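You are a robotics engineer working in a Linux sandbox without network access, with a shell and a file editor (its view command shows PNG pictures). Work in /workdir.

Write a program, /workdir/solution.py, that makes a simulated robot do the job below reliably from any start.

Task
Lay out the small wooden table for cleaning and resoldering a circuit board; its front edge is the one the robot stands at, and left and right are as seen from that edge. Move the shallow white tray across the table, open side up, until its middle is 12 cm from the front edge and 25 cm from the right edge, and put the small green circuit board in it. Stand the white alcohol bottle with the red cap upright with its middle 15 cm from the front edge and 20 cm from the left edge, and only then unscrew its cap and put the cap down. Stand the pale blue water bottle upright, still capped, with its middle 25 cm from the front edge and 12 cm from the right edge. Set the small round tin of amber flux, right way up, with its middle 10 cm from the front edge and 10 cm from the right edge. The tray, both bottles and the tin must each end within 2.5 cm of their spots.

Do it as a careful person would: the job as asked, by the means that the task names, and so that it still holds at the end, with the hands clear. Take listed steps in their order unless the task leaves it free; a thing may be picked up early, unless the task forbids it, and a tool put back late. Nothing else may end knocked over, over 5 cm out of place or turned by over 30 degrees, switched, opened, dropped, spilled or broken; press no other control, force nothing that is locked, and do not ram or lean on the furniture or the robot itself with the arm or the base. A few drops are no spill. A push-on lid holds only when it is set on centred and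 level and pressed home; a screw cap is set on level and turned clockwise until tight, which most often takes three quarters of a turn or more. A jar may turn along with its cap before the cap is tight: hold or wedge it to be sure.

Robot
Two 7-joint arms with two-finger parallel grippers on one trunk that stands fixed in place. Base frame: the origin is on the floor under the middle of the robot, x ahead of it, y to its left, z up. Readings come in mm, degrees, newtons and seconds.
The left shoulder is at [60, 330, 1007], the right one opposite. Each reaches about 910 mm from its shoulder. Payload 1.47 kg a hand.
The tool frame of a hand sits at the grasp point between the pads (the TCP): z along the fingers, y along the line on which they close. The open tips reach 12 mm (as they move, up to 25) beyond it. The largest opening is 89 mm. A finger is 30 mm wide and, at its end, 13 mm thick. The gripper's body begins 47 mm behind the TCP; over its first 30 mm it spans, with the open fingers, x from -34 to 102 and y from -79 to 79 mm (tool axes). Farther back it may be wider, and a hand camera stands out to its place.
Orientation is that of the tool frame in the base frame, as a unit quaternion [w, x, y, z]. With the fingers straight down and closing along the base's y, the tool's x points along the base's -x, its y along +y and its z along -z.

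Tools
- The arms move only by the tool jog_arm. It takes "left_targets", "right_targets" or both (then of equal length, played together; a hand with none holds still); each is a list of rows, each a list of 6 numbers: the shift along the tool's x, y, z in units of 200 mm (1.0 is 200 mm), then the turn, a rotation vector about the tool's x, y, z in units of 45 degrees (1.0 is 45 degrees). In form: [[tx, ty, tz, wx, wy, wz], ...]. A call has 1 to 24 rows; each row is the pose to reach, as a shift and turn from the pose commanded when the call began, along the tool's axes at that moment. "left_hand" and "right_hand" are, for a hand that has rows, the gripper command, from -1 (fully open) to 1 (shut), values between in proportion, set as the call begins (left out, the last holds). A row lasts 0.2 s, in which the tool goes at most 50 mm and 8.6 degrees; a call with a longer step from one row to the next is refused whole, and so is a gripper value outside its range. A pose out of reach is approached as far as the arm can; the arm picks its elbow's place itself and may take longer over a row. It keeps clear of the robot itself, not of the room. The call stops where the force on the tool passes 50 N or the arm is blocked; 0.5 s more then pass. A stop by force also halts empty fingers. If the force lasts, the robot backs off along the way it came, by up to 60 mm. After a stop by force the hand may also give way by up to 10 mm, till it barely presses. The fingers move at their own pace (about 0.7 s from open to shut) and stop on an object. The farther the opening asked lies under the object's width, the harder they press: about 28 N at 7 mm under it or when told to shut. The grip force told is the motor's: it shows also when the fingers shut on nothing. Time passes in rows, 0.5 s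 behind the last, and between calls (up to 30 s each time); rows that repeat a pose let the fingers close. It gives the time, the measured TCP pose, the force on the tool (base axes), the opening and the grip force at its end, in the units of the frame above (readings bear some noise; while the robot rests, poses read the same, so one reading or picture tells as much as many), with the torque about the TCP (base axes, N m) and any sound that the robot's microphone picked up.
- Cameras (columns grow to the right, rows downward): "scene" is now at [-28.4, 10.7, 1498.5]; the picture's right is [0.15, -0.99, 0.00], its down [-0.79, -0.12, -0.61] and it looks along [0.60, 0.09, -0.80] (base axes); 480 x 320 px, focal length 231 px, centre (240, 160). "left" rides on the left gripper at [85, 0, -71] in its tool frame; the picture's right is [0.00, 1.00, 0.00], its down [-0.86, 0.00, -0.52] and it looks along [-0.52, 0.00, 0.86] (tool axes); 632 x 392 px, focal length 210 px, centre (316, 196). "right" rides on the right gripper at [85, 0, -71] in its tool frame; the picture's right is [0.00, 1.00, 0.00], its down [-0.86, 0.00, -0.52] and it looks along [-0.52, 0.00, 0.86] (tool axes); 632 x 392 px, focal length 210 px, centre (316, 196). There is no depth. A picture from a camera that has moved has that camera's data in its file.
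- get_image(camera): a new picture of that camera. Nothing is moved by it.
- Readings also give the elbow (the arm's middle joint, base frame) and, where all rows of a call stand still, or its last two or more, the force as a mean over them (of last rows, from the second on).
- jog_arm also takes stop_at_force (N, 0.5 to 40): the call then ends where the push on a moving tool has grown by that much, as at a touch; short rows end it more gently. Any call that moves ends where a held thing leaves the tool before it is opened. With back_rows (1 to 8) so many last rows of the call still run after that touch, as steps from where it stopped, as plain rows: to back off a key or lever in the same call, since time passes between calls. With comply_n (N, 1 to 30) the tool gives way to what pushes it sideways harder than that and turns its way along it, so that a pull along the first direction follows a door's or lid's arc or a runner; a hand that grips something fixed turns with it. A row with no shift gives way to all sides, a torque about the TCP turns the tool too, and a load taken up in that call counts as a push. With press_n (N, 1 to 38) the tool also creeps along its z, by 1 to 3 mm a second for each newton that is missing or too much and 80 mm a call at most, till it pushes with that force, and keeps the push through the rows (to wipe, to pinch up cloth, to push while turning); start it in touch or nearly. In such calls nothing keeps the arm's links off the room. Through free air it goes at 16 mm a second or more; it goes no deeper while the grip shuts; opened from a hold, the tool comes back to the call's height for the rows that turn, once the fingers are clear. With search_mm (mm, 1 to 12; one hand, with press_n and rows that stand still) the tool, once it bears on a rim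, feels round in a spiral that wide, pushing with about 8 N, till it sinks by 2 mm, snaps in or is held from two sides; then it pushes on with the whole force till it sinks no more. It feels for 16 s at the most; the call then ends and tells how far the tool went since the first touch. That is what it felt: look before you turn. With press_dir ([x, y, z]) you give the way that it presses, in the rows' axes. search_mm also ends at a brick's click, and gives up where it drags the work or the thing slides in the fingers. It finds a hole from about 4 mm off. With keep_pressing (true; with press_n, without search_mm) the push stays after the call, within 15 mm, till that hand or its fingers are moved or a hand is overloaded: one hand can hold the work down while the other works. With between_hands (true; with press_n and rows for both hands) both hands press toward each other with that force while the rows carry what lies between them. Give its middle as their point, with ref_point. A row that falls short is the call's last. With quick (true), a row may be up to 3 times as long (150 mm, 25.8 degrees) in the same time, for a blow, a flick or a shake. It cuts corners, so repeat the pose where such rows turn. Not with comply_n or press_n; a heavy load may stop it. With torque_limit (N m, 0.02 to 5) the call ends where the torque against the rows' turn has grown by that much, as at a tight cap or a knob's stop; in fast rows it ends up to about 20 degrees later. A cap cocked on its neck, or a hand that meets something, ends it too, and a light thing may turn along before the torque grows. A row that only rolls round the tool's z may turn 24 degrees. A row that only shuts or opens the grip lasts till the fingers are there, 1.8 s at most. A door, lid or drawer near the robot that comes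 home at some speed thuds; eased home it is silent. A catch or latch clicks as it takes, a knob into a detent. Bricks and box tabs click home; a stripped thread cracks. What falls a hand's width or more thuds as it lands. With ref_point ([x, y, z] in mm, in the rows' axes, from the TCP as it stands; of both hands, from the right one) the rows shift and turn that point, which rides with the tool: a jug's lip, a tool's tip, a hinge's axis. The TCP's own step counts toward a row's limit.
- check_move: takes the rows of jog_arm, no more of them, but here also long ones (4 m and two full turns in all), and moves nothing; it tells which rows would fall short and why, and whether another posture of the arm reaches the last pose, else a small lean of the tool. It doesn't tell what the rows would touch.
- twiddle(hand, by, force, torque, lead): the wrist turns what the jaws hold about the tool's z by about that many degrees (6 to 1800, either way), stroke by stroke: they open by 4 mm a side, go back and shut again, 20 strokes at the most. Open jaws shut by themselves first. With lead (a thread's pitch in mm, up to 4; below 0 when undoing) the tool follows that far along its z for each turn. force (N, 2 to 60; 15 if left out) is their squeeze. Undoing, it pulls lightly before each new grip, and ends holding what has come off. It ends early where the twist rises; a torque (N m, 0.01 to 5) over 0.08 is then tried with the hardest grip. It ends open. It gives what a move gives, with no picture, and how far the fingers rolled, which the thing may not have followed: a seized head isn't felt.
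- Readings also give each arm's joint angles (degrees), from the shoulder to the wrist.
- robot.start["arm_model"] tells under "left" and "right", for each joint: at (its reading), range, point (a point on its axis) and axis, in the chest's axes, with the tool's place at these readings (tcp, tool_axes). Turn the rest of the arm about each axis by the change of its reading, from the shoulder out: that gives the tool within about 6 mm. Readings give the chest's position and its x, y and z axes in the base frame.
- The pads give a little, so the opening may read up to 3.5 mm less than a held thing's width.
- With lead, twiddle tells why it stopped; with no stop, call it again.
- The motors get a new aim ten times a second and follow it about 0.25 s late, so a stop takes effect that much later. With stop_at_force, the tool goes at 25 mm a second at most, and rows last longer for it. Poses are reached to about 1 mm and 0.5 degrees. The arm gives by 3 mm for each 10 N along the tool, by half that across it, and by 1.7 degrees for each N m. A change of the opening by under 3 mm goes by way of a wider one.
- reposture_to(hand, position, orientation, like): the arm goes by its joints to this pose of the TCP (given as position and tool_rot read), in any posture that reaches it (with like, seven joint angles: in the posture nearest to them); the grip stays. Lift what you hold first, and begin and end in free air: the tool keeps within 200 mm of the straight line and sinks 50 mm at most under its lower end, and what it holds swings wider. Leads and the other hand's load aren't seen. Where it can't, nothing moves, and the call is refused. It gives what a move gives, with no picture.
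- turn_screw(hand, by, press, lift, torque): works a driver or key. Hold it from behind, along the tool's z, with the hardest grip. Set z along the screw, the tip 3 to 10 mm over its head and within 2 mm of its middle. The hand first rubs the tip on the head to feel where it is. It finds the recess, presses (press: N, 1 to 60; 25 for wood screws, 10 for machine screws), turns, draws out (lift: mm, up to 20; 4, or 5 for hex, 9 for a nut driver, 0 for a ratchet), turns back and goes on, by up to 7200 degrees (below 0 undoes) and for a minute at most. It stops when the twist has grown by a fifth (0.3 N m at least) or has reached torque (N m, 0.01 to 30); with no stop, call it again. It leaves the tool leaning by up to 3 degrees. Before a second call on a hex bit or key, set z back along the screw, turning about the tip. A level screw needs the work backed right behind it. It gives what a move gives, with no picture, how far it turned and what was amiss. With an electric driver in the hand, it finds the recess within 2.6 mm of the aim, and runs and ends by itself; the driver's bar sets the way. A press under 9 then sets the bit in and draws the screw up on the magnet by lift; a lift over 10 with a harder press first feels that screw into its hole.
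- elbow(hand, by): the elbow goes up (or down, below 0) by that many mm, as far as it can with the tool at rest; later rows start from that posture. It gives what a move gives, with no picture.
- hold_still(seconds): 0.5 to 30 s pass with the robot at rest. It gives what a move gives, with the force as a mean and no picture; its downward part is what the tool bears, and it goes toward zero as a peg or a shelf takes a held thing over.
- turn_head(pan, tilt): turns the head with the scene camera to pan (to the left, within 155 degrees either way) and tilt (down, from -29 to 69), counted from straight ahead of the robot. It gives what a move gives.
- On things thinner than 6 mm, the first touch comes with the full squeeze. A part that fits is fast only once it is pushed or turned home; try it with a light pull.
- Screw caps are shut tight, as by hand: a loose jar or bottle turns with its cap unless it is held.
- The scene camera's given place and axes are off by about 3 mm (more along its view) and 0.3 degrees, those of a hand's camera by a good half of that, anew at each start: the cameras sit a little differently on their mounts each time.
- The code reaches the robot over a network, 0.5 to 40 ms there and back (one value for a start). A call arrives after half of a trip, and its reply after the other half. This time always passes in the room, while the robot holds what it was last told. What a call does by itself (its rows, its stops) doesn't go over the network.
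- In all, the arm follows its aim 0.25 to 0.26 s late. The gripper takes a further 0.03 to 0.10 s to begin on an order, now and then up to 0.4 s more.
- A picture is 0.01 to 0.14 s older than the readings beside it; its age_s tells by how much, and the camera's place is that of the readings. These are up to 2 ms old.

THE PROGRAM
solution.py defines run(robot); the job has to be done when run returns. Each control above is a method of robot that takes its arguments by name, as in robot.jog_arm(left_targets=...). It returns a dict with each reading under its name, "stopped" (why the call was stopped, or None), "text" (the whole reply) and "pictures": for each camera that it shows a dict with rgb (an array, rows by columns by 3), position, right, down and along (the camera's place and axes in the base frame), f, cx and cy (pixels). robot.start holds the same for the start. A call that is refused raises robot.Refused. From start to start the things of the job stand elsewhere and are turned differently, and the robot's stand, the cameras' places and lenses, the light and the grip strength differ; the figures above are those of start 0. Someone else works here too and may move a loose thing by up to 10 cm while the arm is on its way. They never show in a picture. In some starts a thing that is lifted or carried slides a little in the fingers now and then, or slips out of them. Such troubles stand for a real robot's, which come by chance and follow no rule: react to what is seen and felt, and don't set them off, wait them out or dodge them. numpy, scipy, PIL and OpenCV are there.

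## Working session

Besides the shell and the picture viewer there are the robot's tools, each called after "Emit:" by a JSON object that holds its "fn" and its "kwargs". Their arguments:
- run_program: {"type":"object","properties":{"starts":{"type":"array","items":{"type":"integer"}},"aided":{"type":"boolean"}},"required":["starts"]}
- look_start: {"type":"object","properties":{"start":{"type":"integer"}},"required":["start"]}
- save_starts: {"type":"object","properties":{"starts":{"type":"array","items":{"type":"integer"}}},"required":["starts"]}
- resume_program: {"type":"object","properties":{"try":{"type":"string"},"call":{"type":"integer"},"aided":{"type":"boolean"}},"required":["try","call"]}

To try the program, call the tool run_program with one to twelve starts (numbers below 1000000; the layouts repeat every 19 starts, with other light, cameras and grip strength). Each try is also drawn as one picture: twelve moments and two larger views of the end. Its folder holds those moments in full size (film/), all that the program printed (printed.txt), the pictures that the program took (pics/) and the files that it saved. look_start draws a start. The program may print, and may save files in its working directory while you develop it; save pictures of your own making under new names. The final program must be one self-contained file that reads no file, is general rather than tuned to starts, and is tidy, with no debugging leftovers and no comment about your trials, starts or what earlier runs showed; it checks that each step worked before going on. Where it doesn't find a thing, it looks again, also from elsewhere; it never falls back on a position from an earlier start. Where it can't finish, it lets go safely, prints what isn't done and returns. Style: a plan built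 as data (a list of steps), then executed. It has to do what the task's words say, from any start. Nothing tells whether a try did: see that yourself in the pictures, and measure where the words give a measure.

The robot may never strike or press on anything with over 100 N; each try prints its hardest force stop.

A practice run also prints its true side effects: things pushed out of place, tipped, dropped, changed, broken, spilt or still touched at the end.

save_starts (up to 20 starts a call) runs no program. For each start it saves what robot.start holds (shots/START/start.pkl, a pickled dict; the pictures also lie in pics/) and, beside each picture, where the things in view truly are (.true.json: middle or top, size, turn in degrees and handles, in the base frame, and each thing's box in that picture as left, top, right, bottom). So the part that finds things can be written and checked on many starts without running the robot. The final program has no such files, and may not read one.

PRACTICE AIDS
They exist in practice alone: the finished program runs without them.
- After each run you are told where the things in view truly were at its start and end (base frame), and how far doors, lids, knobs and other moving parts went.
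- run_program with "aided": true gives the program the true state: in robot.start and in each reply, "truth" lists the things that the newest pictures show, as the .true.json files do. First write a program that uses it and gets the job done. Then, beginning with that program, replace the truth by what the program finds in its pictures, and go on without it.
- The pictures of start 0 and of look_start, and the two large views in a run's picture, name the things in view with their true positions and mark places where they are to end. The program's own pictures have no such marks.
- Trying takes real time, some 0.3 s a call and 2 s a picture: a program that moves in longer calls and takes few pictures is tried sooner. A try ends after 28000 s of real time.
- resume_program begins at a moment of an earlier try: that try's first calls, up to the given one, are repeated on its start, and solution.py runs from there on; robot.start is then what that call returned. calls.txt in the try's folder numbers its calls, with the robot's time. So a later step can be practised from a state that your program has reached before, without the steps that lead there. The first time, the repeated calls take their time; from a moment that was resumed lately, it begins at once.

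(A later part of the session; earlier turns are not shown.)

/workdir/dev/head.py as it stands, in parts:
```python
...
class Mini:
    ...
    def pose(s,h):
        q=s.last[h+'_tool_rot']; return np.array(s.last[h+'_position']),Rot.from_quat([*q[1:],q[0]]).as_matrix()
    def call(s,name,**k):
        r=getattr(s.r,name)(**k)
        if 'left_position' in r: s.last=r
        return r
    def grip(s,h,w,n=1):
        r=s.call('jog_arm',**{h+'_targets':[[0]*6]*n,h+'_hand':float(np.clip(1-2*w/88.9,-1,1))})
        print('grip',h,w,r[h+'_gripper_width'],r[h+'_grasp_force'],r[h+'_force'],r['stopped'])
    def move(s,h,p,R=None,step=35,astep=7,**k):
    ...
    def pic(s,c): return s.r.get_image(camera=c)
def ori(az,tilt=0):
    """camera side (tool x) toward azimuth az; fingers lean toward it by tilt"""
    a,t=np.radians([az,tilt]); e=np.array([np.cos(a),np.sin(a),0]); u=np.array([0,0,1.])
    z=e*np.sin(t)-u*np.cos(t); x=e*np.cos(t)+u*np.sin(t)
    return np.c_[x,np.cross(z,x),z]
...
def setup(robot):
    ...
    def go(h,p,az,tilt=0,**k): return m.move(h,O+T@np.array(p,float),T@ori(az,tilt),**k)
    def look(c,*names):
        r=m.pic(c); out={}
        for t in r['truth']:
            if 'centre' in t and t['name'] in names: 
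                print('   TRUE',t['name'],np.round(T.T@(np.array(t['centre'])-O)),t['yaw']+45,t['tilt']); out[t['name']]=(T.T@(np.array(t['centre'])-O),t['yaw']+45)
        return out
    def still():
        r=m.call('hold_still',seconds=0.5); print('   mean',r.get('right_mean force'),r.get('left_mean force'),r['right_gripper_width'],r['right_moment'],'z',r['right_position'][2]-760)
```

```bash
cd /workdir; cat dev/sheet.py dev/tab.py dev/rect.py dev/mont.py dev/explore_hold.py; cat solution.py
```

```text
import pickle,sys,numpy as np,cv2
def load(s): return pickle.load(open(f'/workdir/shots/{s}/start.pkl','rb'))
if __name__=='__main__':
    ims=[]
    for s in range(20):
        im=load(s)['pictures']['scene']['rgb'].copy()
        cv2.putText(im,str(s),(5,20),0,0.7,(255,0,0),2); ims.append(im)
    g=np.vstack([np.hstack(ims[i*4:i*4+4]) for i in range(5)])
    cv2.imwrite('view/scenes.png',g[...,::-1])
import json,pickle,numpy as np,sys,glob
from sheet import load
def truth(s):
    T={}
    for c in ['scene','left','right']:
        for t in json.load(open(f'/workdir/shots/{s}/pics/000_{c}.true.json'))['things']:
            if 'centre' in t: T[t['name']]=t
            else: T[t['name']+'_top']=t
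    return T
if __name__=='__main__':
  for s in map(int,sys.argv[1:]):
    T=truth(s); d=load(s)
    tb=T['side table']; c=np.array(tb['centre'][:2]); a=np.radians(tb['yaw'])
    ex=np.array([np.cos(a),np.sin(a)]); ey=np.array([-ex[1],ex[0]])
    print(s,'table',tb['centre'],tb['size'],tb['yaw'],'L',d['left_position'],d['left_tool_rot'],'R',d['right_position'],d['right_tool_rot'],d['head pan, tilt'],d['chest position'])
    print('     J',d['left_joint angles'],d['right_joint angles'])
    for n,t in T.items():
        if n.startswith('side table'): continue
        p=np.array(t['centre'][:2])-c
        print('    %-24s'%n,t['centre'],'tab(%.0f,%.0f)'%(p@ex+tb['size'][0]/2,p@ey+tb['size'][1]/2),t['size'],'yaw',(t['yaw']-tb['yaw']+180)%360-180,t['tilt'])
import json,cv2,numpy as np
def cam(f):
    c=json.load(open(f+'.json')); c={k:np.array(v) for k,v in c.items()}; c['rgb']=cv2.imread(f+'.png')[...,::-1]; return c
def proj(c,P):
    d=P-c['position']; z=d@c['along']; return np.stack([c['cx']+c['f']*(d@c['right'])/z,c['cy']+c['f']*(d@c['down'])/z],-1)
def plane(c,o,a,b,ra,rb,k=3,grid=20):
    A,B=np.meshgrid(np.arange(ra[0],ra[1],1/k),np.arange(rb[1],rb[0],-1/k))
    uv=proj(c,o+A[...,None]*a+B[...,None]*b).astype(np.float32)-0.5
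    im=np.ascontiguousarray(cv2.remap(np.ascontiguousarray(c['rgb']),uv[...,0],uv[...,1],cv2.INTER_CUBIC)); ov=im.copy()
    for x in range(int(np.ceil(ra[0]/grid))*grid,ra[1],grid):
        X=int((x-ra[0])*k); cv2.line(ov,(X,0),(X,5000),(0,255,255),1); cv2.putText(im,str(x),(X+1,10),0,0.35,(255,0,0)); cv2.putText(ov,str(x),(X+1,10),0,0.35,(255,0,0))
    for y in range(int(np.ceil(rb[0]/grid))*grid,rb[1],grid):
        Y=int((rb[1]-y)*k); cv2.line(ov,(0,Y),(5000,Y),(0,255,255),1); cv2.putText(im,str(y),(1,Y-1),0,0.35,(255,0,0)); cv2.putText(ov,str(y),(1,Y-1),0,0.35,(255,0,0))
    return cv2.addWeighted(im,0.7,ov,0.3,0)
import sys,cv2,numpy as np
out,cols,scale=sys.argv[1],int(sys.argv[2]),float(sys.argv[3])
ims=[]
for f in sys.argv[4:]:
    im=cv2.imread(f); im=cv2.resize(im,None,fx=scale,fy=scale,interpolation=cv2.INTER_CUBIC if scale>1 else cv2.INTER_AREA)
    cv2.putText(im,f.split('/')[-1],(4,14),0,0.5,(0,0,255),1); ims.append(im)
H=max(i.shape[0] for i in ims);W=max(i.shape[1] for i in ims)
ims=[np.pad(i,((0,H-i.shape[0]),(0,W-i.shape[1]),(0,0))) for i in ims]
while len(ims)%cols: ims.append(ims[0]*0)
cv2.imwrite(out,np.vstack([np.hstack(ims[i:i+cols]) for i in range(0,len(ims),cols)]))
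from kin0 import *
from geo1 import *
import geo1,sys
def arm_spheres(P,A):
    sh,el,wr=P[1],P[3],P[5]
    fore=np.sign(A[4]@(el-wr))*A[4]
    s=[(*(wr+k*A[5]),56) for k in (-25,25)]
    s+=[(*(wr+70*fore+k*A[5]),48) for k in (-25,25)]
    s+=[(*(wr+d*fore),56) for d in (130,190,250,310)]
    s+=[(*(el+k*A[3]),66) for k in (-50,50)]
    s+=[(*(sh+(P[2]-sh)*f),62) for f in (0.55,0.8)]
    return np.array(s)
def stance(c,yaw):
    a=np.radians(yaw); R=turn(UP,a); o=np.array([*c,760.])-R@[320,280,0]; return o,R
def box(p,lo,hi):
    d=np.maximum(np.array(lo)-p,p-np.array(hi)); return np.linalg.norm(np.maximum(d,0),axis=-1)+np.minimum(d.max(-1),0)
def clear(a,q,o,T):
    p,R,P,A=a.fk(q); h=hand_spheres(89); S=np.r_[np.c_[h[:,:3]@R.T+p,h[:,3]],arm_spheres(P,A)]
    X=(S[:,:3]-o)@T
    d=np.minimum.reduce([box(X,(0,0,-760),(640,560,0)),650-X[:,0],570-X[:,1],box(S[:,:3],(-137,-462,600),(160,462,740))])-S[:,3]
    base=np.hypot(*(S[:-2,:2]-P[0,:2]).T)-60-S[:-2,3]+np.maximum(S[:-2,2]-1060,0)
    return min(d.min(),base.min())
def margin(a,q): return np.degrees(np.minimum(q-a.lim[:,0],a.lim[:,1]-q).min())
def swivel(a,q,d):
    p,R,P,X=a.fk(q); J=np.r_[np.cross(X,p-P).T/1000,X.T]; n=np.linalg.svd(J)[2][-1]
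    n*=np.sign(n@d); return a.step(q+0.1*n,p,R),n
st=load(0)
np.set_printoptions(precision=0,suppress=True,linewidth=150)
for c,yaw in [((658,50),-45),((693,85),-45),((500,-430),-90)]:
  o,T=stance(c,yaw); print('stance',c,yaw)
  for h in ['left','right']:
    a=Arm(st,h); b=o+T@[200,150,0]; az0=np.degrees(np.arctan2(*(b-a.P[0])[1::-1]))
    q0=np.radians([az0*(-1 if h=='left' else 1),0,0,100,0,80,0])
    for daz in [-60,-40,-20,0,20,40,60]:
      for tilt,z in [(90,85),(80,60)]:
        R=ori(az0+daz,tilt); p=b+[0,0,z]; pre=p-R[:,2]*80
        q=a.line(q0,pre+[0,0,200],ori(az0+daz,0),10); q=a.line(q,pre+[0,0,200],R,15); q=a.line(q,pre,R,10); q1=q; q=a.line(q,p,R,5)
        err=np.linalg.norm(a.fk(q)[0]-p)
        s='%s az %4.0f tilt %d: jog clr %4.0f %4.0f mar %4.0f %4.0f err %.0f %s'%(h,az0+daz-yaw,tilt,clear(a,q1,o,T),clear(a,q,o,T),margin(a,q1),margin(a,q),err,np.degrees(q))
        best=(-999,)
        for sg in (1,-1):
            qq=q; d=sg*np.ones(7)
            for i in range(30):
                qq,d=swivel(a,qq,d); sc=min(clear(a,qq,o,T),margin(a,qq)*2)
                if sc>best[0]: best=(sc,clear(a,qq,o,T),margin(a,qq),np.degrees(qq),a.fk(qq)[2][3][2])
        print(s,'| best clr %.0f mar %.0f %s elbz %.0f'%best[1:])
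import numpy as np, time, pickle
from scipy.spatial.transform import Rotation as Rot
class Mini:
    def __init__(s,robot): s.r=robot; s.last=robot.start
    def pose(s,h):
        q=s.last[h+'_tool_rot']; return np.array(s.last[h+'_position']),Rot.from_quat([*q[1:],q[0]]).as_matrix()
    def call(s,name,**k):
        r=getattr(s.r,name)(**k)
        if 'left_position' in r: s.last=r
        return r
    def grip(s,h,w,n=1):
        r=s.call('jog_arm',**{h+'_targets':[[0]*6]*n,h+'_hand':float(np.clip(1-2*w/88.9,-1,1))})
        print('grip',h,w,r[h+'_gripper_width'],r[h+'_grasp_force'],r[h+'_force'],r['stopped'])
    def move(s,h,p,R=None,step=35,astep=7,**k):
        p0,R0=s.pose(h); R=R0 if R is None else R; p=np.array(p,float)
        rv=Rot.from_matrix(R0.T@R).as_rotvec(degrees=True)
        n=int(max(1,np.ceil(np.linalg.norm(p-p0)/step),np.ceil(np.linalg.norm(rv)/astep)))
        P=[(p0+(p-p0)*i/n,R0@Rot.from_rotvec(rv*i/n,degrees=True).as_matrix()) for i in range(1,n+1)]
        P.append(P[-1])
        while P:
            c,P=P[:24],P[24:]; a,A=s.pose(h)
            rows=[[*(A.T@(x-a)/200),*(Rot.from_matrix(A.T@X).as_rotvec(degrees=True)/45)] for x,X in c]
            r=s.call('jog_arm',**{h+'_targets':[[float(v) for v in row] for row in rows]},**k)
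            if r['stopped']: break
        a,A=s.pose(h)
        print('move',h,np.round(p),'err',np.round(a-p,1),round(np.degrees(Rot.from_matrix(A.T@R).magnitude()),1),'J',r[h+'_joint angles'],'F',r[h+'_force'],'w',r[h+'_gripper_width'],str(r['stopped'])[:60])
        return r
    def pic(s,c): return s.r.get_image(camera=c)
def ori(az,tilt=0):
    """camera side (tool x) toward azimuth az; fingers lean toward it by tilt"""
    a,t=np.radians([az,tilt]); e=np.array([np.cos(a),np.sin(a),0]); u=np.array([0,0,1.])
    z=e*np.sin(t)-u*np.cos(t); x=e*np.cos(t)+u*np.sin(t)
    return np.c_[x,np.cross(z,x),z]
T=Rot.from_euler('z',-45,degrees=True).as_matrix(); O=np.array([658,50,760.])-T@[320,280,0]
def tip(w): return 12+np.sqrt(55**2-(w/2-9)**2)-42
def setup(robot):
    global m,go,look,still
    m=Mini(robot)
    def go(h,p,az,tilt=0,**k): return m.move(h,O+T@np.array(p,float),T@ori(az,tilt),**k)
    def look(c,*names):
        r=m.pic(c); out={}
        for t in r['truth']:
            if 'centre' in t and t['name'] in names: 
                print('   TRUE',t['name'],np.round(T.T@(np.array(t['centre'])-O)),t['yaw']+45,t['tilt']); out[t['name']]=(T.T@(np.array(t['centre'])-O),t['yaw']+45)
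        return out
    def still():
        r=m.call('hold_still',seconds=0.5); print('   mean',r.get('right_mean force'),r.get('left_mean force'),r['right_gripper_width'],r['right_moment'],'z',r['right_position'][2]-760)
def run(robot):
    setup(robot); R='right'; L='left'; A='alcohol bottle'
    p=look(R,A)[A][0]*[1,1,0]
    go(R,[260,60,300],100)
    az,tilt=-40,85; z=ori(az,tilt)[:,2]; c=p+[0,0,75]
    go(L,c-z*100+[0,0,220],az,0); go(L,c-z*100+[0,0,200],az,tilt); go(L,c-z*100,az,tilt); look(L,A); m.pic('scene')
    go(L,c,az,tilt,stop_at_force=5); look(L,A); m.grip(L,0); still()
    p=look(L,A)[A][0]*[1,1,0]; m.grip(R,55)
    go(R,p+[0,0,300],60); go(R,p+[0,0,240],60); look(R,A,'lid'); go(R,p+[0,0,180],60,stop_at_force=5); m.pic('scene')
    for i in range(3):
        r=m.call('twiddle',hand=R,by=-720,force=30,lead=-3); print(r['text']); look(R,A,'lid')
        if r['right_grasp_force']>5: break
    q,Q=m.pose(R); m.move(R,q+[0,0,40],Q,stop_at_force=5); still(); look(R,A,'lid'); look(L,A,'lid')
    go(R,[320,260,220],60); go(R,[320,260,50],60); go(R,[320,260,15],60,stop_at_force=3); still(); m.grip(R,55); go(R,[320,260,100],60); look(R,A,'lid')
    m.grip(L,89); go(L,c-z*100,az,tilt); look(L,A); go(L,c-z*100+[0,0,200],az,tilt); look(L,A); go(L,c-z*200+[0,0,260],az,0); look(L,A)
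    m.move('left',[330,430,1130],ori(15)); m.pic('scene')
    go(R,[320,260,260],60); go(R,[200,150,300],90); look(R,A)
    W='distilled water bottle'; go(R,[400,200,300],66,45); p=look(R,W)[W][0]*[1,1,0]; m.grip(R,70)
    az,tilt=66,45; Z=ori(az,tilt); c=p+[0,0,171]-Z[:,2]*12
    go(R,c-Z[:,2]*60,az,tilt); look(R,W); go(R,c,az,tilt,stop_at_force=5); m.grip(R,0); still(); go(R,c+[0,0,20],az,tilt); still(); look(R,W)
    c=np.array([520,250,171])-Z[:,2]*12; go(R,c+[0,0,20],az,tilt,step=20); look(R,W); go(R,c-[0,0,10],az,tilt,stop_at_force=4); still(); m.grip(R,70); go(R,c-Z[:,2]*60,az,tilt); look(R,W)
    m.pic('scene')
```

```bash
cd /workdir; python3 dev/tab.py 0 1 2 3 4 5 6 7 8 9 10 11 12 13 14 15 16 17 18 | grep -v -E "glue|tape|     J" | cut -c1-230; ls view shots/0 shots/0/pics
```

```text
0 table [658.0, 50.0, 380.0] [640.0, 560.0, 760.0] -45.0 L [430.3, 170.2, 1063.6] [0.0, 0.0, 1.0, 0.0] R [376.2, -109.1, 1073.7] [0.001, 0.0, 1.0, 0.0] [8.3, 52.7] [-0.0, -0.1, 1007.2]
    parts tray               [551.0, 25.0, 768.0] tab(262,187) [110.0, 75.0, 16.0] yaw 0.0 0
    bare logic board         [466.0, -37.0, 761.0] tab(246,83) [60.0, 42.0, 3.0] yaw -87.0 0
    alcohol bottle           [424.0, 212.0, 846.0] tab(40,229) [70.0, 68.0, 172.0] yaw 0.0 0
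    distilled water bottle   [819.0, -31.0, 846.0] tab(491,337) [70.0, 68.0, 172.0] yaw 108.0 0
    flux tin                 [407.0, -3.0, 767.0] tab(180,65) [50.0, 50.0, 14.0] yaw -139.0 0
    lid                      [424.0, 212.0, 927.0] tab(40,229) [35.0, 35.0, 16.0] yaw 0.0 0
1 table [693.0, 14.0, 380.0] [640.0, 560.0, 760.0] -45.0 L [360.9, 152.3, 1110.8] [0.0, -0.001, 1.0, 0.0] R [412.0, -210.4, 1087.1] [0.0, 0.0, 1.0, 0.0] [-6.4, 50.7] [-0.1, -0.0, 1007.0]
    parts tray               [689.0, 116.0, 768.0] tab(245,349) [110.0, 75.0, 16.0] yaw 0.0 0
    bare logic board         [503.0, -119.0, 761.0] tab(280,52) [60.0, 42.0, 3.0] yaw 73.0 0
    alcohol bottle           [521.0, 72.0, 846.0] tab(157,199) [70.0, 68.0, 172.0] yaw 158.0 0
    distilled water bottle   [865.0, -190.0, 846.0] tab(586,257) [70.0, 68.0, 172.0] yaw 24.0 0
    flux tin                 [326.0, 21.0, 767.0] tab(56,25) [50.0, 50.0, 14.0] yaw -38.0 0
    lid                      [521.0, 72.0, 927.0] tab(157,199) [35.0, 35.0, 16.0] yaw 158.0 0
2 table [658.0, 49.0, 380.0] [640.0, 560.0, 760.0] -45.0 L [408.4, 217.8, 1063.5] [0.0, 0.0, 1.0, 0.0] R [376.4, -107.8, 1162.7] [0.0, 0.0, 1.0, 0.0] [4.3, 49.6] [-0.1, 0.1, 1007.0]
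    parts tray               [500.0, 52.0, 768.0] tab(206,170) [110.0, 75.0, 16.0] yaw 0.0 0
    bare logic board         [416.0, -50.0, 761.0] tab(219,39) [60.0, 42.0, 3.0] yaw 13.0 0
    alcohol bottle           [473.0, 224.0, 846.0] tab(65,273) [70.0, 68.0, 172.0] yaw -137.0 0
    distilled water bottle   [639.0, 185.0, 846.0] tab(210,363) [70.0, 68.0, 172.0] yaw 7.0 0
    flux tin                 [379.0, 93.0, 767.0] tab(92,114) [50.0, 50.0, 14.0] yaw 106.0 0
    lid                      [639.0, 185.0, 927.0] tab(210,363) [35.0, 35.0, 16.0] yaw 6.0 0
3 table [693.0, 85.0, 380.0] [640.0, 560.0, 760.0] -45.0 L [415.1, 205.1, 1156.9] [0.0, -0.001, 1.0, 0.0] R [371.4, -124.4, 1147.7] [0.0, 0.0, 1.0, 0.0] [-15.4, 47.3] [0.1, 0.1, 1007.0]
    parts tray               [506.0, 92.0, 768.0] tab(183,153) [110.0, 75.0, 16.0] yaw 0.0 0
    bare logic board         [421.0, 30.0, 761.0] tab(167,49) [60.0, 42.0, 3.0] yaw -178.0 0
    alcohol bottle           [469.0, 211.0, 846.0] tab(73,211) [70.0, 68.0, 172.0] yaw -88.0 0
    distilled water bottle   [776.0, -43.0, 846.0] tab(469,248) [70.0, 68.0, 172.0] yaw -85.0 0
    flux tin                 [375.0, 132.0, 767.0] tab(62,88) [50.0, 50.0, 14.0] yaw -25.0 0
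    lid                      [469.0, 211.0, 927.0] tab(73,211) [35.0, 35.0, 16.0] yaw -88.0 0
4 table [693.0, 14.0, 380.0] [640.0, 560.0, 760.0] -45.0 L [365.8, 139.4, 1139.7] [0.0, 0.0, 1.0, 0.0] R [372.4, -120.6, 1129.2] [0.0, 0.0, 1.0, 0.0] [5.7, 54.4] [-0.1, 0.1, 1006.9]
    parts tray               [656.0, 70.0, 768.0] tab(254,293) [110.0, 75.0, 16.0] yaw 0.0 0
    bare logic board         [490.0, -91.0, 761.0] tab(251,62) [60.0, 42.0, 3.0] yaw 84.0 0
    alcohol bottle           [515.0, 164.0, 846.0] tab(88,260) [70.0, 68.0, 172.0] yaw 132.0 0
    distilled water bottle   [902.0, -118.0, 846.0] tab(561,334) [70.0, 68.0, 172.0] yaw 21.0 0
    flux tin                 [416.0, 66.0, 767.0] tab(87,121) [50.0, 50.0, 14.0] yaw 101.0 0
    lid                      [515.0, 164.0, 927.0] tab(88,260) [35.0, 35.0, 16.0] yaw 132.0 0
5 table [658.0, 50.0, 380.0] [640.0, 560.0, 760.0] -45.0 L [422.8, 188.1, 1063.1] [0.0, 0.0, 1.0, 0.0] R [361.8, -149.4, 1131.8] [0.0, 0.0, 1.0, 0.0] [10.1, 46.5] [0.1, -0.1, 1007.0]
    parts tray               [520.0, 11.0, 768.0] tab(250,155) [110.0, 75.0, 16.0] yaw 0.0 0
    bare logic board         [482.0, -80.0, 761.0] tab(287,64) [60.0, 42.0, 3.0] yaw -113.0 0
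    alcohol bottle           [562.0, 229.0, 846.0] tab(126,339) [70.0, 68.0, 172.0] yaw -116.0 0
    distilled water bottle   [749.0, 70.0, 846.0] tab(370,358) [70.0, 68.0, 172.0] yaw 1.0 0
    flux tin                 [425.0, 196.0, 767.0] tab(52,218) [50.0, 50.0, 14.0] yaw 94.0 0
    lid                      [749.0, 70.0, 927.0] tab(370,358) [35.0, 35.0, 16.0] yaw 1.0 0
6 table [658.0, 50.0, 380.0] [640.0, 560.0, 760.0] -45.0 L [377.2, 105.4, 1172.3] [0.0, -0.001, 1.0, 0.0] R [355.3, -164.8, 1109.7] [0.0, 0.0, 1.0, 0.0] [12.3, 47.7] [0.1, -0.1, 1006.9]
    parts tray               [490.0, -13.0, 768.0] tab(246,117) [110.0, 75.0, 16.0] yaw 0.0 0
    bare logic board         [468.0, -86.0, 761.0] tab(282,49) [60.0, 42.0, 3.0] yaw 0.0 0
    alcohol bottle           [424.0, 107.0, 846.0] tab(114,155) [70.0, 68.0, 172.0] yaw 35.0 0
    distilled water bottle   [805.0, -85.0, 846.0] tab(519,288) [70.0, 68.0, 172.0] yaw -102.0 0
    flux tin                 [347.0, 49.0, 767.0] tab(101,59) [50.0, 50.0, 14.0] yaw -86.0 0
    lid                      [424.0, 107.0, 927.0] tab(114,155) [35.0, 35.0, 16.0] yaw 35.0 0
7 table [693.0, 14.0, 380.0] [640.0, 560.0, 760.0] -45.0 L [487.1, 96.1, 1092.4] [0.0, 0.0, 1.0, 0.0] R [358.4, -157.8, 1161.4] [0.0, 0.0, 1.0, 0.0] [8.9, 46.9] [-0.0, -0.0, 1006.9]
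    parts tray               [599.0, 18.0, 768.0] tab(251,216) [110.0, 75.0, 16.0] yaw 0.0 0
    bare logic board         [446.0, -92.0, 761.0] tab(220,30) [60.0, 42.0, 3.0] yaw 16.0 0
    alcohol bottle           [510.0, -27.0, 846.0] tab(220,122) [70.0, 68.0, 172.0] yaw 8.0 0
    distilled water bottle   [845.0, -167.0, 846.0] tab(555,259) [70.0, 68.0, 172.0] yaw -163.0 0
    flux tin                 [405.0, 93.0, 767.0] tab(60,132) [50.0, 50.0, 14.0] yaw 155.0 0
    lid                      [510.0, -27.0, 927.0] tab(220,122) [35.0, 35.0, 16.0] yaw 8.0 0
8 table [658.0, 50.0, 380.0] [640.0, 560.0, 760.0] -45.0 L [374.4, 114.4, 1078.7] [0.0, 0.0, 1.0, 0.0] R [436.7, -233.1, 1111.8] [0.0, 0.0, 1.0, 0.0] [11.5, 47.3] [-0.1, -0.0, 1007.2]
    parts tray               [492.0, -27.0, 768.0] tab(257,108) [110.0, 75.0, 16.0] yaw 0.0 0
    bare logic board         [462.0, -80.0, 761.0] tab(273,49) [60.0, 42.0, 3.0] yaw 0.0 0
    alcohol bottle           [504.0, 155.0, 846.0] tab(137,245) [70.0, 68.0, 172.0] yaw 136.0 0
    distilled water bottle   [844.0, -69.0, 846.0] tab(536,327) [70.0, 68.0, 172.0] yaw 154.0 0
    flux tin                 [371.0, 15.0, 767.0] tab(142,52) [50.0, 50.0, 14.0] yaw 5.0 0
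    lid                      [504.0, 155.0, 927.0] tab(137,245) [35.0, 35.0, 16.0] yaw 136.0 0
9 table [658.0, 120.0, 380.0] [640.0, 560.0, 760.0] -45.0 L [385.0, 256.3, 1112.2] [0.0, 0.0, 1.0, 0.0] R [389.2, -42.4, 1095.0] [0.0, 0.0, 1.0, 0.0] [-5.2, 50.5] [-0.1, 0.1, 1007.1]
    parts tray               [471.0, 75.0, 768.0] tab(220,116) [110.0, 75.0, 16.0] yaw 0.0 0
    bare logic board         [394.0, 25.0, 761.0] tab(200,26) [60.0, 42.0, 3.0] yaw -107.0 0
    alcohol bottle           [523.0, 319.0, 846.0] tab(84,325) [70.0, 68.0, 172.0] yaw -91.0 0
    distilled water bottle   [789.0, 144.0, 846.0] tab(396,390) [70.0, 68.0, 172.0] yaw 26.0 0
    flux tin                 [431.0, 218.0, 767.0] tab(90,189) [50.0, 50.0, 14.0] yaw -1.0 0
    lid                      [523.0, 319.0, 927.0] tab(84,325) [35.0, 35.0, 16.0] yaw -91.0 0
10 table [658.0, 50.0, 380.0] [640.0, 560.0, 760.0] -45.0 L [326.8, 215.7, 1159.5] [0.0, -0.001, 1.0, 0.0] R [370.0, -128.4, 1112.7] [0.0, 0.0, 1.0, 0.0] [14.0, 55.9] [-0.1, -0.0, 1007.0]
    parts tray               [535.0, 107.0, 768.0] tab(193,233) [110.0, 75.0, 16.0] yaw 0.0 0
    bare logic board         [404.0, -67.0, 761.0] tab(223,18) [60.0, 42.0, 3.0] yaw 3.0 0
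    alcohol bottle           [489.0, 240.0, 846.0] tab(66,295) [70.0, 68.0, 172.0] yaw -85.0 0
    distilled water bottle   [791.0, 18.0, 846.0] tab(437,351) [70.0, 68.0, 172.0] yaw 173.0 0
    flux tin                 [410.0, 180.0, 767.0] tab(53,197) [50.0, 50.0, 14.0] yaw -24.0 0
    lid                      [489.0, 240.0, 927.0] tab(66,295) [35.0, 35.0, 16.0] yaw -85.0 0
11 table [658.0, 50.0, 380.0] [640.0, 560.0, 760.0] -45.0 L [374.1, 116.1, 1164.5] [0.0, 0.0, 1.0, 0.0] R [357.1, -160.8, 1168.2] [0.0, 0.0, 1.0, 0.0] [6.1, 59.6] [0.0, -0.1, 1007.1]
    parts tray               [575.0, -19.0, 768.0] tab(310,173) [110.0, 75.0, 16.0] yaw 0.0 0
    bare logic board         [488.0, -73.0, 761.0] tab(287,73) [60.0, 42.0, 3.0] yaw 128.0 0
    alcohol bottle           [610.0, 147.0, 846.0] tab(217,315) [70.0, 68.0, 172.0] yaw 3.0 0
    distilled water bottle   [890.0, -45.0, 846.0] tab(551,377) [70.0, 68.0, 172.0] yaw -164.0 0
    flux tin                 [358.0, 79.0, 767.0] tab(87,88) [50.0, 50.0, 14.0] yaw -92.0 0
    lid                      [610.0, 147.0, 927.0] tab(217,315) [35.0, 35.0, 16.0] yaw 3.0 0
12 table [658.0, 50.0, 380.0] [640.0, 560.0, 760.0] -45.0 L [401.2, 230.8, 1094.0] [0.0, -0.001, 1.0, 0.0] R [368.7, -131.4, 1144.0] [0.0, 0.0, 1.0, 0.0] [5.0, 46.0] [0.1, -0.1, 1007.1]
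    parts tray               [580.0, 91.0, 768.0] tab(236,254) [110.0, 75.0, 16.0] yaw 0.0 0
    bare logic board         [497.0, 39.0, 761.0] tab(214,158) [60.0, 42.0, 3.0] yaw 95.0 0
    alcohol bottle           [437.0, 215.0, 846.0] tab(47,240) [70.0, 68.0, 172.0] yaw -167.0 0
    distilled water bottle   [656.0, 180.0, 846.0] tab(227,371) [70.0, 68.0, 172.0] yaw -32.0 0
    flux tin                 [341.0, 92.0, 767.0] tab(66,86) [50.0, 50.0, 14.0] yaw 160.0 0
    lid                      [656.0, 180.0, 927.0] tab(227,371) [35.0, 35.0, 16.0] yaw -32.0 0
13 table [658.0, 50.0, 380.0] [640.0, 560.0, 760.0] -45.0 L [340.4, 193.8, 1154.6] [0.0, -0.001, 1.0, 0.0] R [373.5, -117.0, 1121.7] [0.0, 0.0, 1.0, 0.0] [10.1, 56.8] [-0.1, -0.2, 1007.1]
    parts tray               [684.0, 207.0, 768.0] tab(227,409) [110.0, 75.0, 16.0] yaw 0.0 0
    bare logic board         [556.0, 66.0, 761.0] tab(237,219) [60.0, 42.0, 3.0] yaw 53.0 0
    alcohol bottle           [449.0, 238.0, 846.0] tab(39,265) [70.0, 68.0, 172.0] yaw -57.0 0
    distilled water bottle   [722.0, 9.0, 846.0] tab(394,296) [70.0, 68.0, 172.0] yaw -60.0 0
    flux tin                 [375.0, 139.0, 767.0] tab(57,143) [50.0, 50.0, 14.0] yaw 27.0 0
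    lid                      [722.0, 9.0, 927.0] tab(394,296) [35.0, 35.0, 16.0] yaw -60.0 0
14 table [658.0, 50.0, 380.0] [640.0, 560.0, 760.0] -45.0 L [416.5, 202.1, 1063.1] [0.0, -0.001, 1.0, 0.0] R [356.0, -162.8, 1156.7] [0.0, 0.0, 1.0, 0.0] [-3.4, 49.5] [-0.1, 0.1, 1006.9]
    parts tray               [564.0, 25.0, 768.0] tab(271,196) [110.0, 75.0, 16.0] yaw 0.0 0
    bare logic board         [472.0, -79.0, 761.0] tab(280,57) [60.0, 42.0, 3.0] yaw -54.0 0
    alcohol bottle           [462.0, 239.0, 846.0] tab(48,275) [70.0, 68.0, 172.0] yaw 99.0 0
    distilled water bottle   [767.0, 2.0, 846.0] tab(431,323) [70.0, 68.0, 172.0] yaw 32.0 0
    flux tin                 [308.0, 91.0, 767.0] tab(44,62) [50.0, 50.0, 14.0] yaw 173.0 0
    lid                      [767.0, 2.0, 927.0] tab(431,323) [35.0, 35.0, 16.0] yaw 32.0 0
15 table [500.0, -430.0, 380.0] [640.0, 560.0, 760.0] -90.0 L [318.0, -40.1, 1150.5] [0.0, 0.0, 1.0, 0.0] R [391.7, -507.0, 1108.3] [0.0, 0.0, 1.0, 0.0] [-32.7, 53.1] [-0.3, 0.2, 1007.2]
    parts tray               [623.0, -385.0, 768.0] tab(275,403) [110.0, 75.0, 16.0] yaw 0.0 0
    bare logic board         [306.0, -394.0, 761.0] tab(284,86) [60.0, 42.0, 3.0] yaw 102.0 0
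    alcohol bottle           [529.0, -258.0, 846.0] tab(148,309) [70.0, 68.0, 172.0] yaw -77.0 0
    distilled water bottle   [593.0, -708.0, 846.0] tab(598,373) [70.0, 68.0, 172.0] yaw 112.0 0
    flux tin                 [517.0, -176.0, 767.0] tab(66,297) [50.0, 50.0, 14.0] yaw -10.0 0
    lid                      [593.0, -708.0, 927.0] tab(598,373) [35.0, 35.0, 16.0] yaw 112.0 0
16 table [658.0, 50.0, 380.0] [640.0, 560.0, 760.0] -45.0 L [356.2, 163.1, 1125.0] [0.0, 0.0, 1.0, 0.0] R [364.7, -141.7, 1086.4] [0.0, 0.0, 1.0, 0.0] [7.9, 56.6] [-0.2, -0.1, 1007.0]
    parts tray               [574.0, 123.0, 768.0] tab(209,272) [110.0, 75.0, 16.0] yaw 0.0 0
    bare logic board         [486.0, 69.0, 761.0] tab(185,172) [60.0, 42.0, 3.0] yaw 70.0 0
    alcohol bottle           [442.0, 180.0, 846.0] tab(75,219) [70.0, 68.0, 172.0] yaw -160.0 0
    distilled water bottle   [696.0, -20.0, 846.0] tab(396,257) [70.0, 68.0, 172.0] yaw 74.0 0
    flux tin                 [362.0, 35.0, 767.0] tab(121,60) [50.0, 50.0, 14.0] yaw -95.0 0
    lid                      [696.0, -20.0, 927.0] tab(396,257) [35.0, 35.0, 16.0] yaw 74.0 0
17 table [693.0, 14.0, 380.0] [640.0, 560.0, 760.0] -45.0 L [363.6, 145.5, 1169.8] [0.0, -0.001, 1.0, 0.0] R [397.2, -237.6, 1109.3] [0.0, 0.0, 1.0, 0.0] [-6.4, 50.5] [0.1, 0.0, 1006.9]
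    parts tray               [605.0, -72.0, 768.0] tab(319,157) [110.0, 75.0, 16.0] yaw 0.0 0
    bare logic board         [512.0, -130.0, 761.0] tab(294,50) [60.0, 42.0, 3.0] yaw 0.0 0
    alcohol bottle           [526.0, 111.0, 846.0] tab(133,231) [70.0, 68.0, 172.0] yaw 0.0 0
    distilled water bottle   [891.0, -70.0, 846.0] tab(519,361) [70.0, 68.0, 172.0] yaw -12.0 0
    flux tin                 [409.0, 52.0, 767.0] tab(92,106) [50.0, 50.0, 14.0] yaw -90.0 0
    lid                      [526.0, 111.0, 927.0] tab(133,231) [35.0, 35.0, 16.0] yaw 0.0 0
18 table [693.0, 85.0, 380.0] [640.0, 560.0, 760.0] -45.0 L [417.3, 200.6, 1128.2] [0.0, -0.001, 1.0, 0.0] R [365.9, -139.0, 1117.0] [0.0, 0.0, 1.0, 0.0] [12.0, 50.1] [0.0, -0.2, 1007.1]
    parts tray               [684.0, 193.0, 768.0] tab(237,350) [110.0, 75.0, 16.0] yaw 0.0 0
    bare logic board         [605.0, 108.0, 761.0] tab(242,234) [60.0, 42.0, 3.0] yaw 2.0 0
    alcohol bottle           [507.0, 168.0, 846.0] tab(130,207) [70.0, 68.0, 172.0] yaw 67.0 0
    distilled water bottle   [846.0, 19.0, 846.0] tab(475,342) [70.0, 68.0, 172.0] yaw -135.0 0
    flux tin                 [312.0, 107.0, 767.0] tab(35,26) [50.0, 50.0, 14.0] yaw 137.0 0
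    lid                      [507.0, 168.0, 927.0] tab(130,207) [35.0, 35.0, 16.0] yaw 67.0 0
shots/0:
pics
start.pkl

shots/0/pics:
000_left.json
000_left.png
000_left.true.json
000_right.json
000_right.png
000_right.true.json
000_scene.json
000_scene.png
000_scene.true.json

view:
a.png
b.png
c.png
scenes.png
zoom.png
```

View /workdir/view/scenes.png

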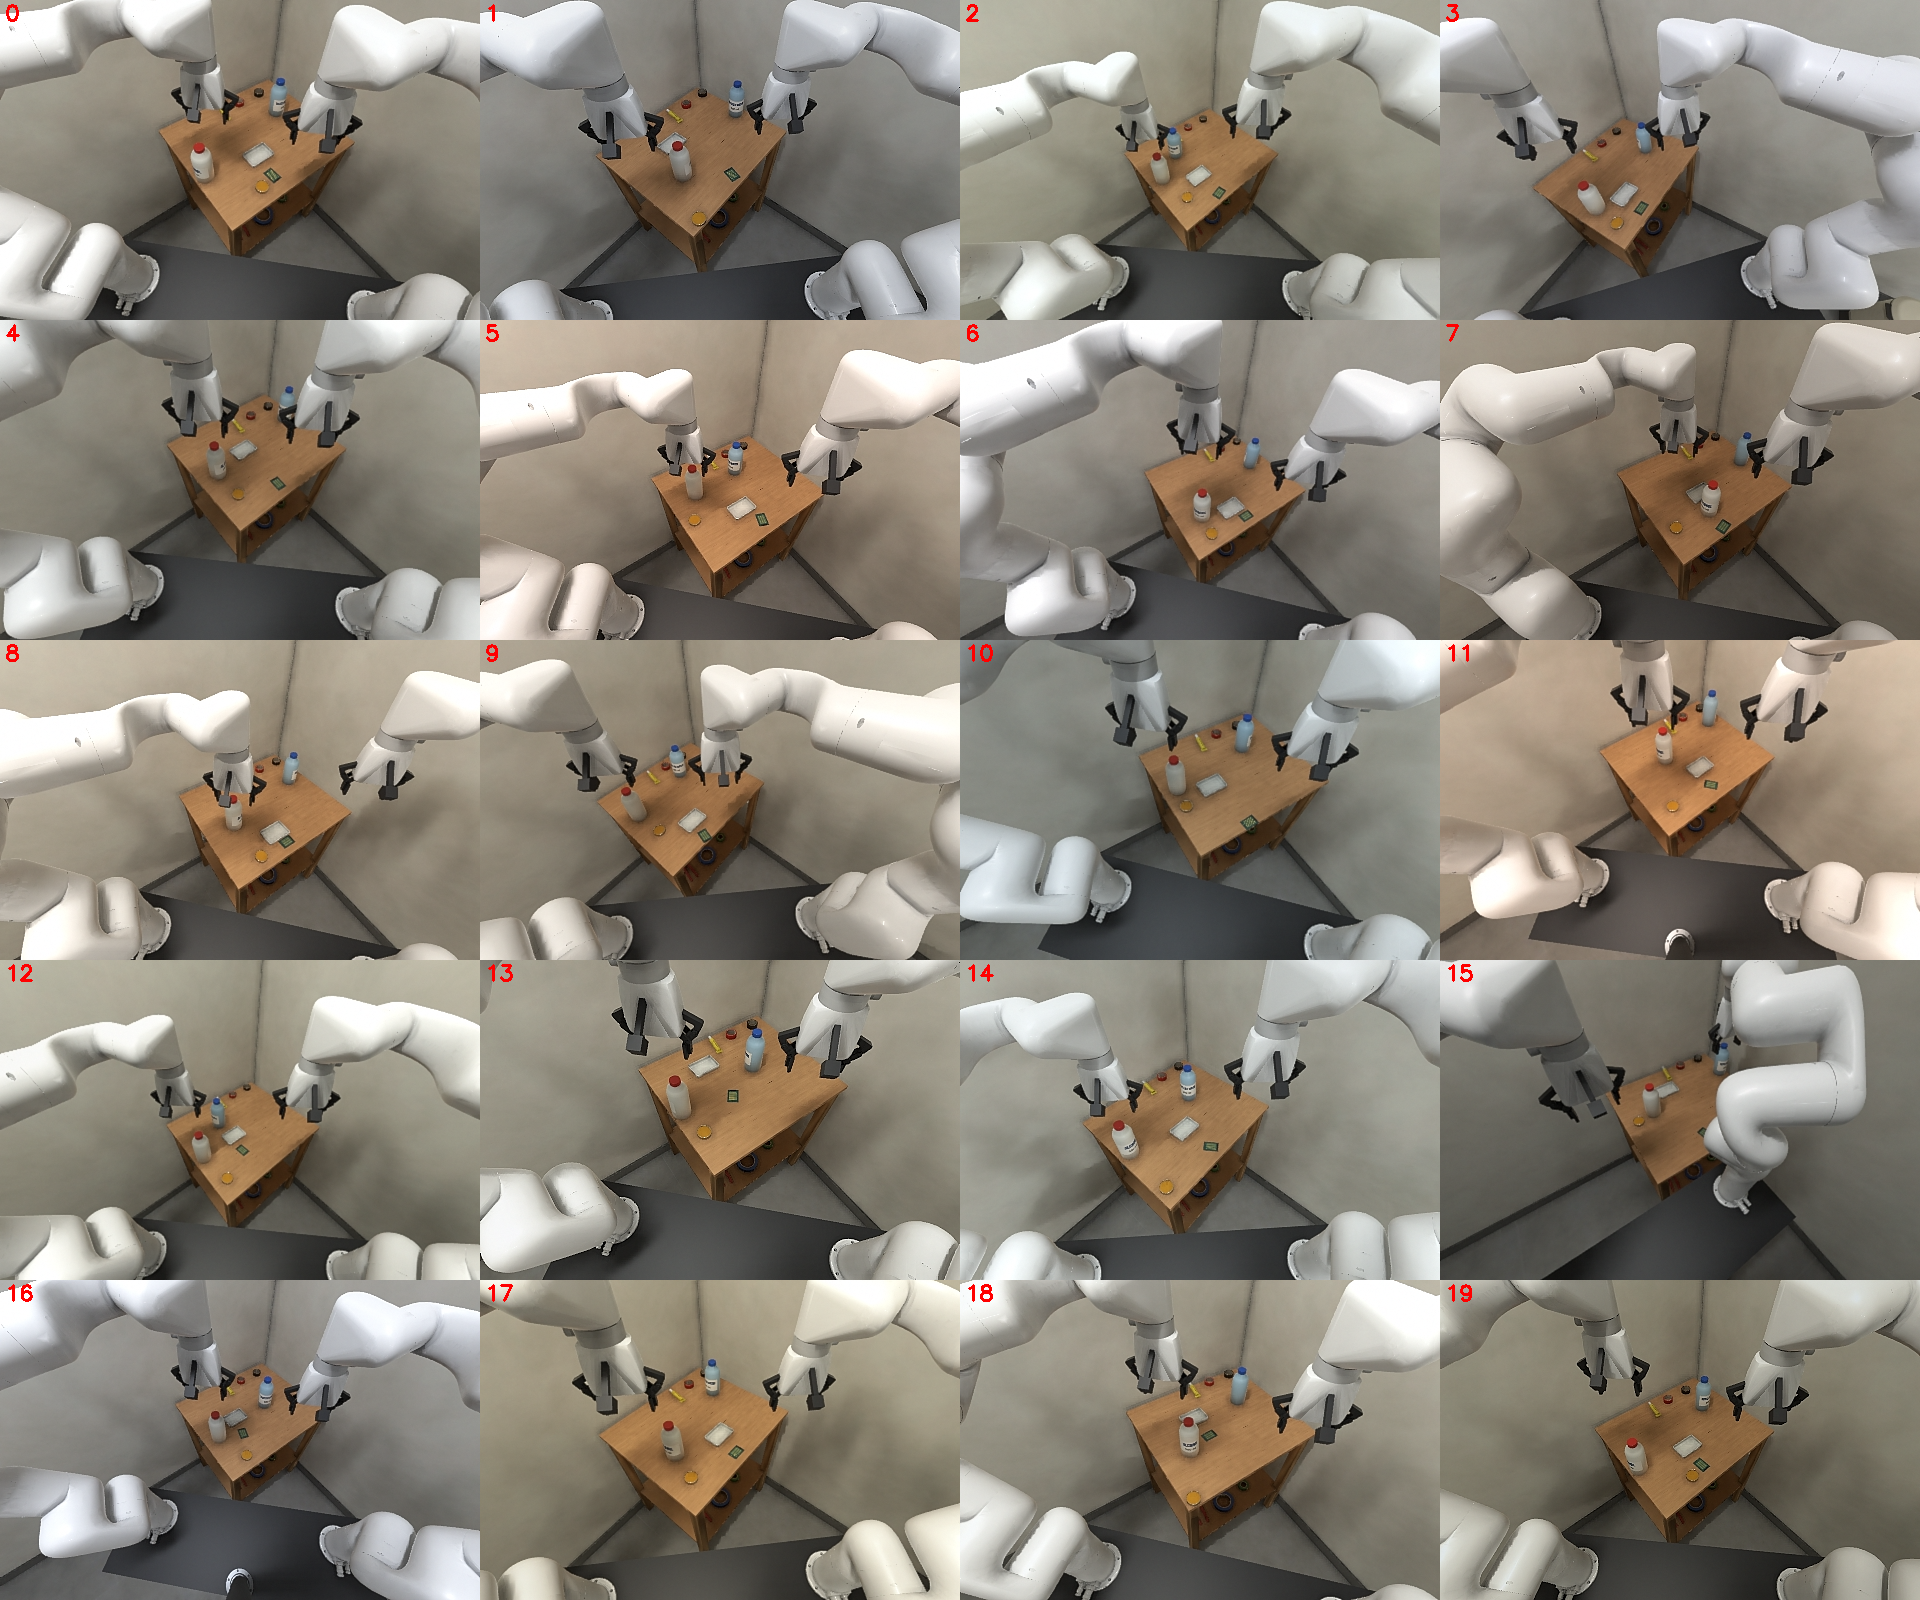

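```bash
cd /workdir; tail -12 runs/009_start0/calls.txt | cut -c1-200; cp dev/head.py solution.py; cat >> solution.py <<'EOF'
def run(robot):
    setup(robot); R='right'; L='left'; A='alcohol bottle'
    m.call('hold_still',seconds=0.5)
    print(m.last['right_joint angles'], m.last['right_gripper_width'])
    p=np.array([200,150,0.]); az,tilt=-40,85; z=ori(az,tilt)[:,2]; c=p+[0,0,75]
    q,Q=m.pose(R); q=q+[0,0,30]; m.move(R,q,Q)
    for k in range(3):
        q,Q=m.pose(R); m.move(R,q,Q@Rot.from_euler('z',45,degrees=True).as_matrix())
    go(R,[320,260,220],60); go(R,[320,260,50],60); go(R,[320,260,10],60,stop_at_force=3); still(); m.grip(R,55); go(R,[320,260,100],60); look(R,A,'lid')
    m.grip(L,89); go(L,c-z*100,az,tilt); look(L,A); go(L,c-z*100+[0,0,200],az,tilt); look(L,A); go(L,c-z*200+[0,0,260],az,0); look(L,A)
    m.move('left',[330,430,1130],ori(15)); m.pic('scene')
    go(R,[320,260,260],60); go(R,[200,150,300],90); look(R,A)
    W='distilled water bottle'; go(R,[400,200,300],66,45); p=look(R,W)[W][0]*[1,1,0]; m.grip(R,70)
    az,tilt=66,45; Z=ori(az,tilt); c=p+[0,0,171]-Z[:,2]*12
    go(R,c-Z[:,2]*60,az,tilt); look(R,W); go(R,c,az,tilt,stop_at_force=5); m.grip(R,0); still(); go(R,c+[0,0,20],az,tilt); still(); look(R,W)
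    c=np.array([520,250,171])-Z[:,2]*12; go(R,c+[0,0,20],az,tilt,step=20); look(R,W); go(R,c-[0,0,10],az,tilt,stop_at_force=4); still(); m.grip(R,70); go(R,c-Z[:,2]*60,az,tilt); look(R,W)
    m.pic('scene')
EOF
```

```text
72 88.0 s jog_arm
73 89.1 s jog_arm
74 89.1 s get_image
75 92.2 s jog_arm
76 92.2 s get_image
77 122.5 s twiddle
78 122.5 s get_image
79 124.9 s jog_arm
80 125.9 s hold_still
81 125.9 s get_image
82 125.9 s get_image
83 129.0 s jog_arm
```

Emit:
{"fn": "resume_program", "kwargs": {"try": "009_start0", "call": 82, "aided": true}}

```text
start 0: the program ran to its end; ended at 180 s after 43 calls; force stops 0; side effects: none; picture: runs/010_start0/film.png
truly, at the start (base frame, mm): parts tray middle [551.0, 25.0, 768.0], turned -45.0 degrees; side table top [629.0, -177.0, 760.0], turned -45.0 degrees; bare logic board middle [466.0, -37.0, 761.0], turned -132.0 degrees; alcohol bottle middle [424.0, 212.0, 846.0], turned -45.0 degrees; side table middle [658.0, 50.0, 380.0], turned -45.0 degrees; distilled water bottle middle [819.0, -31.0, 846.0], turned 63.0 degrees; flux tin middle [407.0, -3.0, 767.0], turned 176.0 degrees; lid middle [424.0, 212.0, 927.0], turned -45.0 degrees
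truly, at the end (base frame, mm): parts tray middle [594.0, -111.0, 768.0], turned -45.0 degrees; side table top [629.0, -177.0, 760.0], turned -45.0 degrees; bare logic board middle [469.0, -34.0, 761.0], turned -131.0 degrees; alcohol bottle middle [481.0, 43.0, 846.0], turned -45.0 degrees; side table middle [658.0, 50.0, 380.0], turned -45.0 degrees; distilled water bottle middle [781.0, -111.0, 846.0], turned 63.0 degrees; flux tin middle [407.0, -3.0, 767.0], turned 176.0 degrees; lid middle [781.0, -111.0, 927.0], turned 63.0 degrees; lid middle [643.0, 35.0, 768.0], turned 138.0 degrees; tape roll middle [943.0, 61.0, 770.0], turned 95.0 degrees; tape roll middle [856.0, 149.0, 770.0], turned -45.0 degrees; glue tube middle [776.0, 211.0, 770.0], turned 35.0 degrees
left [ 473.  142. 1044.] err [0.2 0.2 0.6] 0.2 J [84.1, -40.3, -80.5, 138.8, 60.5, 53.0, -124.5] F [0.4, -0.1, 0.2] w 88.9 None
   TRUE alcohol bottle [200. 150.  86.] 0.0 0
move left [ 464.  241. 1112.] err [ 1.2 -1.1 -1.4] 0.4 J [48.8, -13.8, -31.1, 105.3, -7.1, 86.8, -66.0] F [-0.5, 0.3, -0.2] w 88.9 None
   TRUE alcohol bottle [200. 150.  86.] 0.0 0
move left [ 330.  430. 1130.] err [-0.5  1.6 -1.7] 0.6 J [16.7, -40.0, -22.9, 121.2, -14.2, 95.9, 11.9] F [0.5, 0.2, -0.5] w 88.9 None
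move right [ 644.   36. 1020.] err [ -0.9   0.6 -48.2] 0.2 J [37.8, 63.0, -31.4, 21.2, 28.0, 98.6, 11.8] F [-0.2, 0.3, 0.3] w 54.4 None
move right [ 481.   43. 1060.] err [ 0.7 -1.7  0.6] 0.3 J [68.1, 19.8, -34.1, 79.6, 10.9, 83.8, -10.8] F [-0.5, -0.4, -0.1] w 55.0 None
   TRUE alcohol bottle [200. 150.  86.] 0.0 0
move right [ 658.  -63. 1060.] err [-0.6 -0.9 -0.8] 0.5 J [62.2, 10.2, -39.0, 112.6, 9.6, 14.9, -2.6] F [-0.1, -0.3, 0.3] w 54.4 None
   TRUE distilled water bottle [491. 337.  86.] 108.0 0
grip right 70 69.6 0.1 [-0.8, 1.1, -1.5] None
move right [771. -49. 982.] err [1.2 0.2 0.7] 0.2 J [40.7, 36.5, -22.6, 86.6, 32.8, 15.9, -21.8] F [-0.1, -0.5, -0.6] w 69.6 None
   TRUE distilled water bottle [491. 337.  86.] 108.0 0
move right [811. -34. 939.] err [-1.4  1.2 -0.3] 0.2 J [36.6, 47.9, -19.8, 74.2, 33.3, 16.4, -20.7] F [-0.1, 0.0, 0.9] w 69.6 None
grip right 0 34.8 27.7 [0.1, -0.7, -0.1] None
   mean [-0.06, -0.59, -0.01] [0.04, 0.14, -0.11] 34.8 [-0.02, -0.01, 0.03] z 179.39999999999998
move right [811. -34. 959.] err [ 0.5 -1.2 -0.3] 0.2 J [36.7, 46.8, -21.0, 73.2, 32.2, 19.0, -19.5] F [-0.6, -0.2, -4.6] w 34.8 None
   mean [-0.2, -0.39, -4.26] [-0.13, 0.05, -0.23] 34.8 [0.01, 0.03, 0.02] z 199.29999999999995
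   TRUE distilled water bottle [492. 337. 106.] 108.0 0
move right [ 770. -116.  959.] err [-0.3 -0.1  0.1] 0.5 J [29.3, 32.2, -12.6, 94.7, 37.6, 10.4, -33.7] F [0.0, -0.4, -4.7] w 34.8 None
   TRUE distilled water bottle [520. 251. 106.] 108.0 0
move right [ 770. -116.  929.] err [ 1.5  1.  10.3] 0.3 J [29.5, 34.4, -12.1, 94.2, 42.0, 8.6, -37.7] F [-0.2, 0.4, -2.4] w 34.8 stopped in row 2 (right hand): the force on the tool changed
   mean [0.07, -0.15, -2.68] [0.0, 0.01, 0.06] 34.8 [-0.03, 0.04, -0.01] z 179.79999999999995
grip right 70 69.7 0.1 [0.3, 0.5, -0.2] None
move right [ 731. -131.  982.] err [ 0.  -2.5 -0.6] 0.2 J [32.2, 22.9, -15.0, 105.0, 39.5, 9.7, -37.0] F [-0.4, -0.7, 0.2] w 69.7 None
   TRUE distilled water bottle [521. 253.  86.] 108.0 0
```

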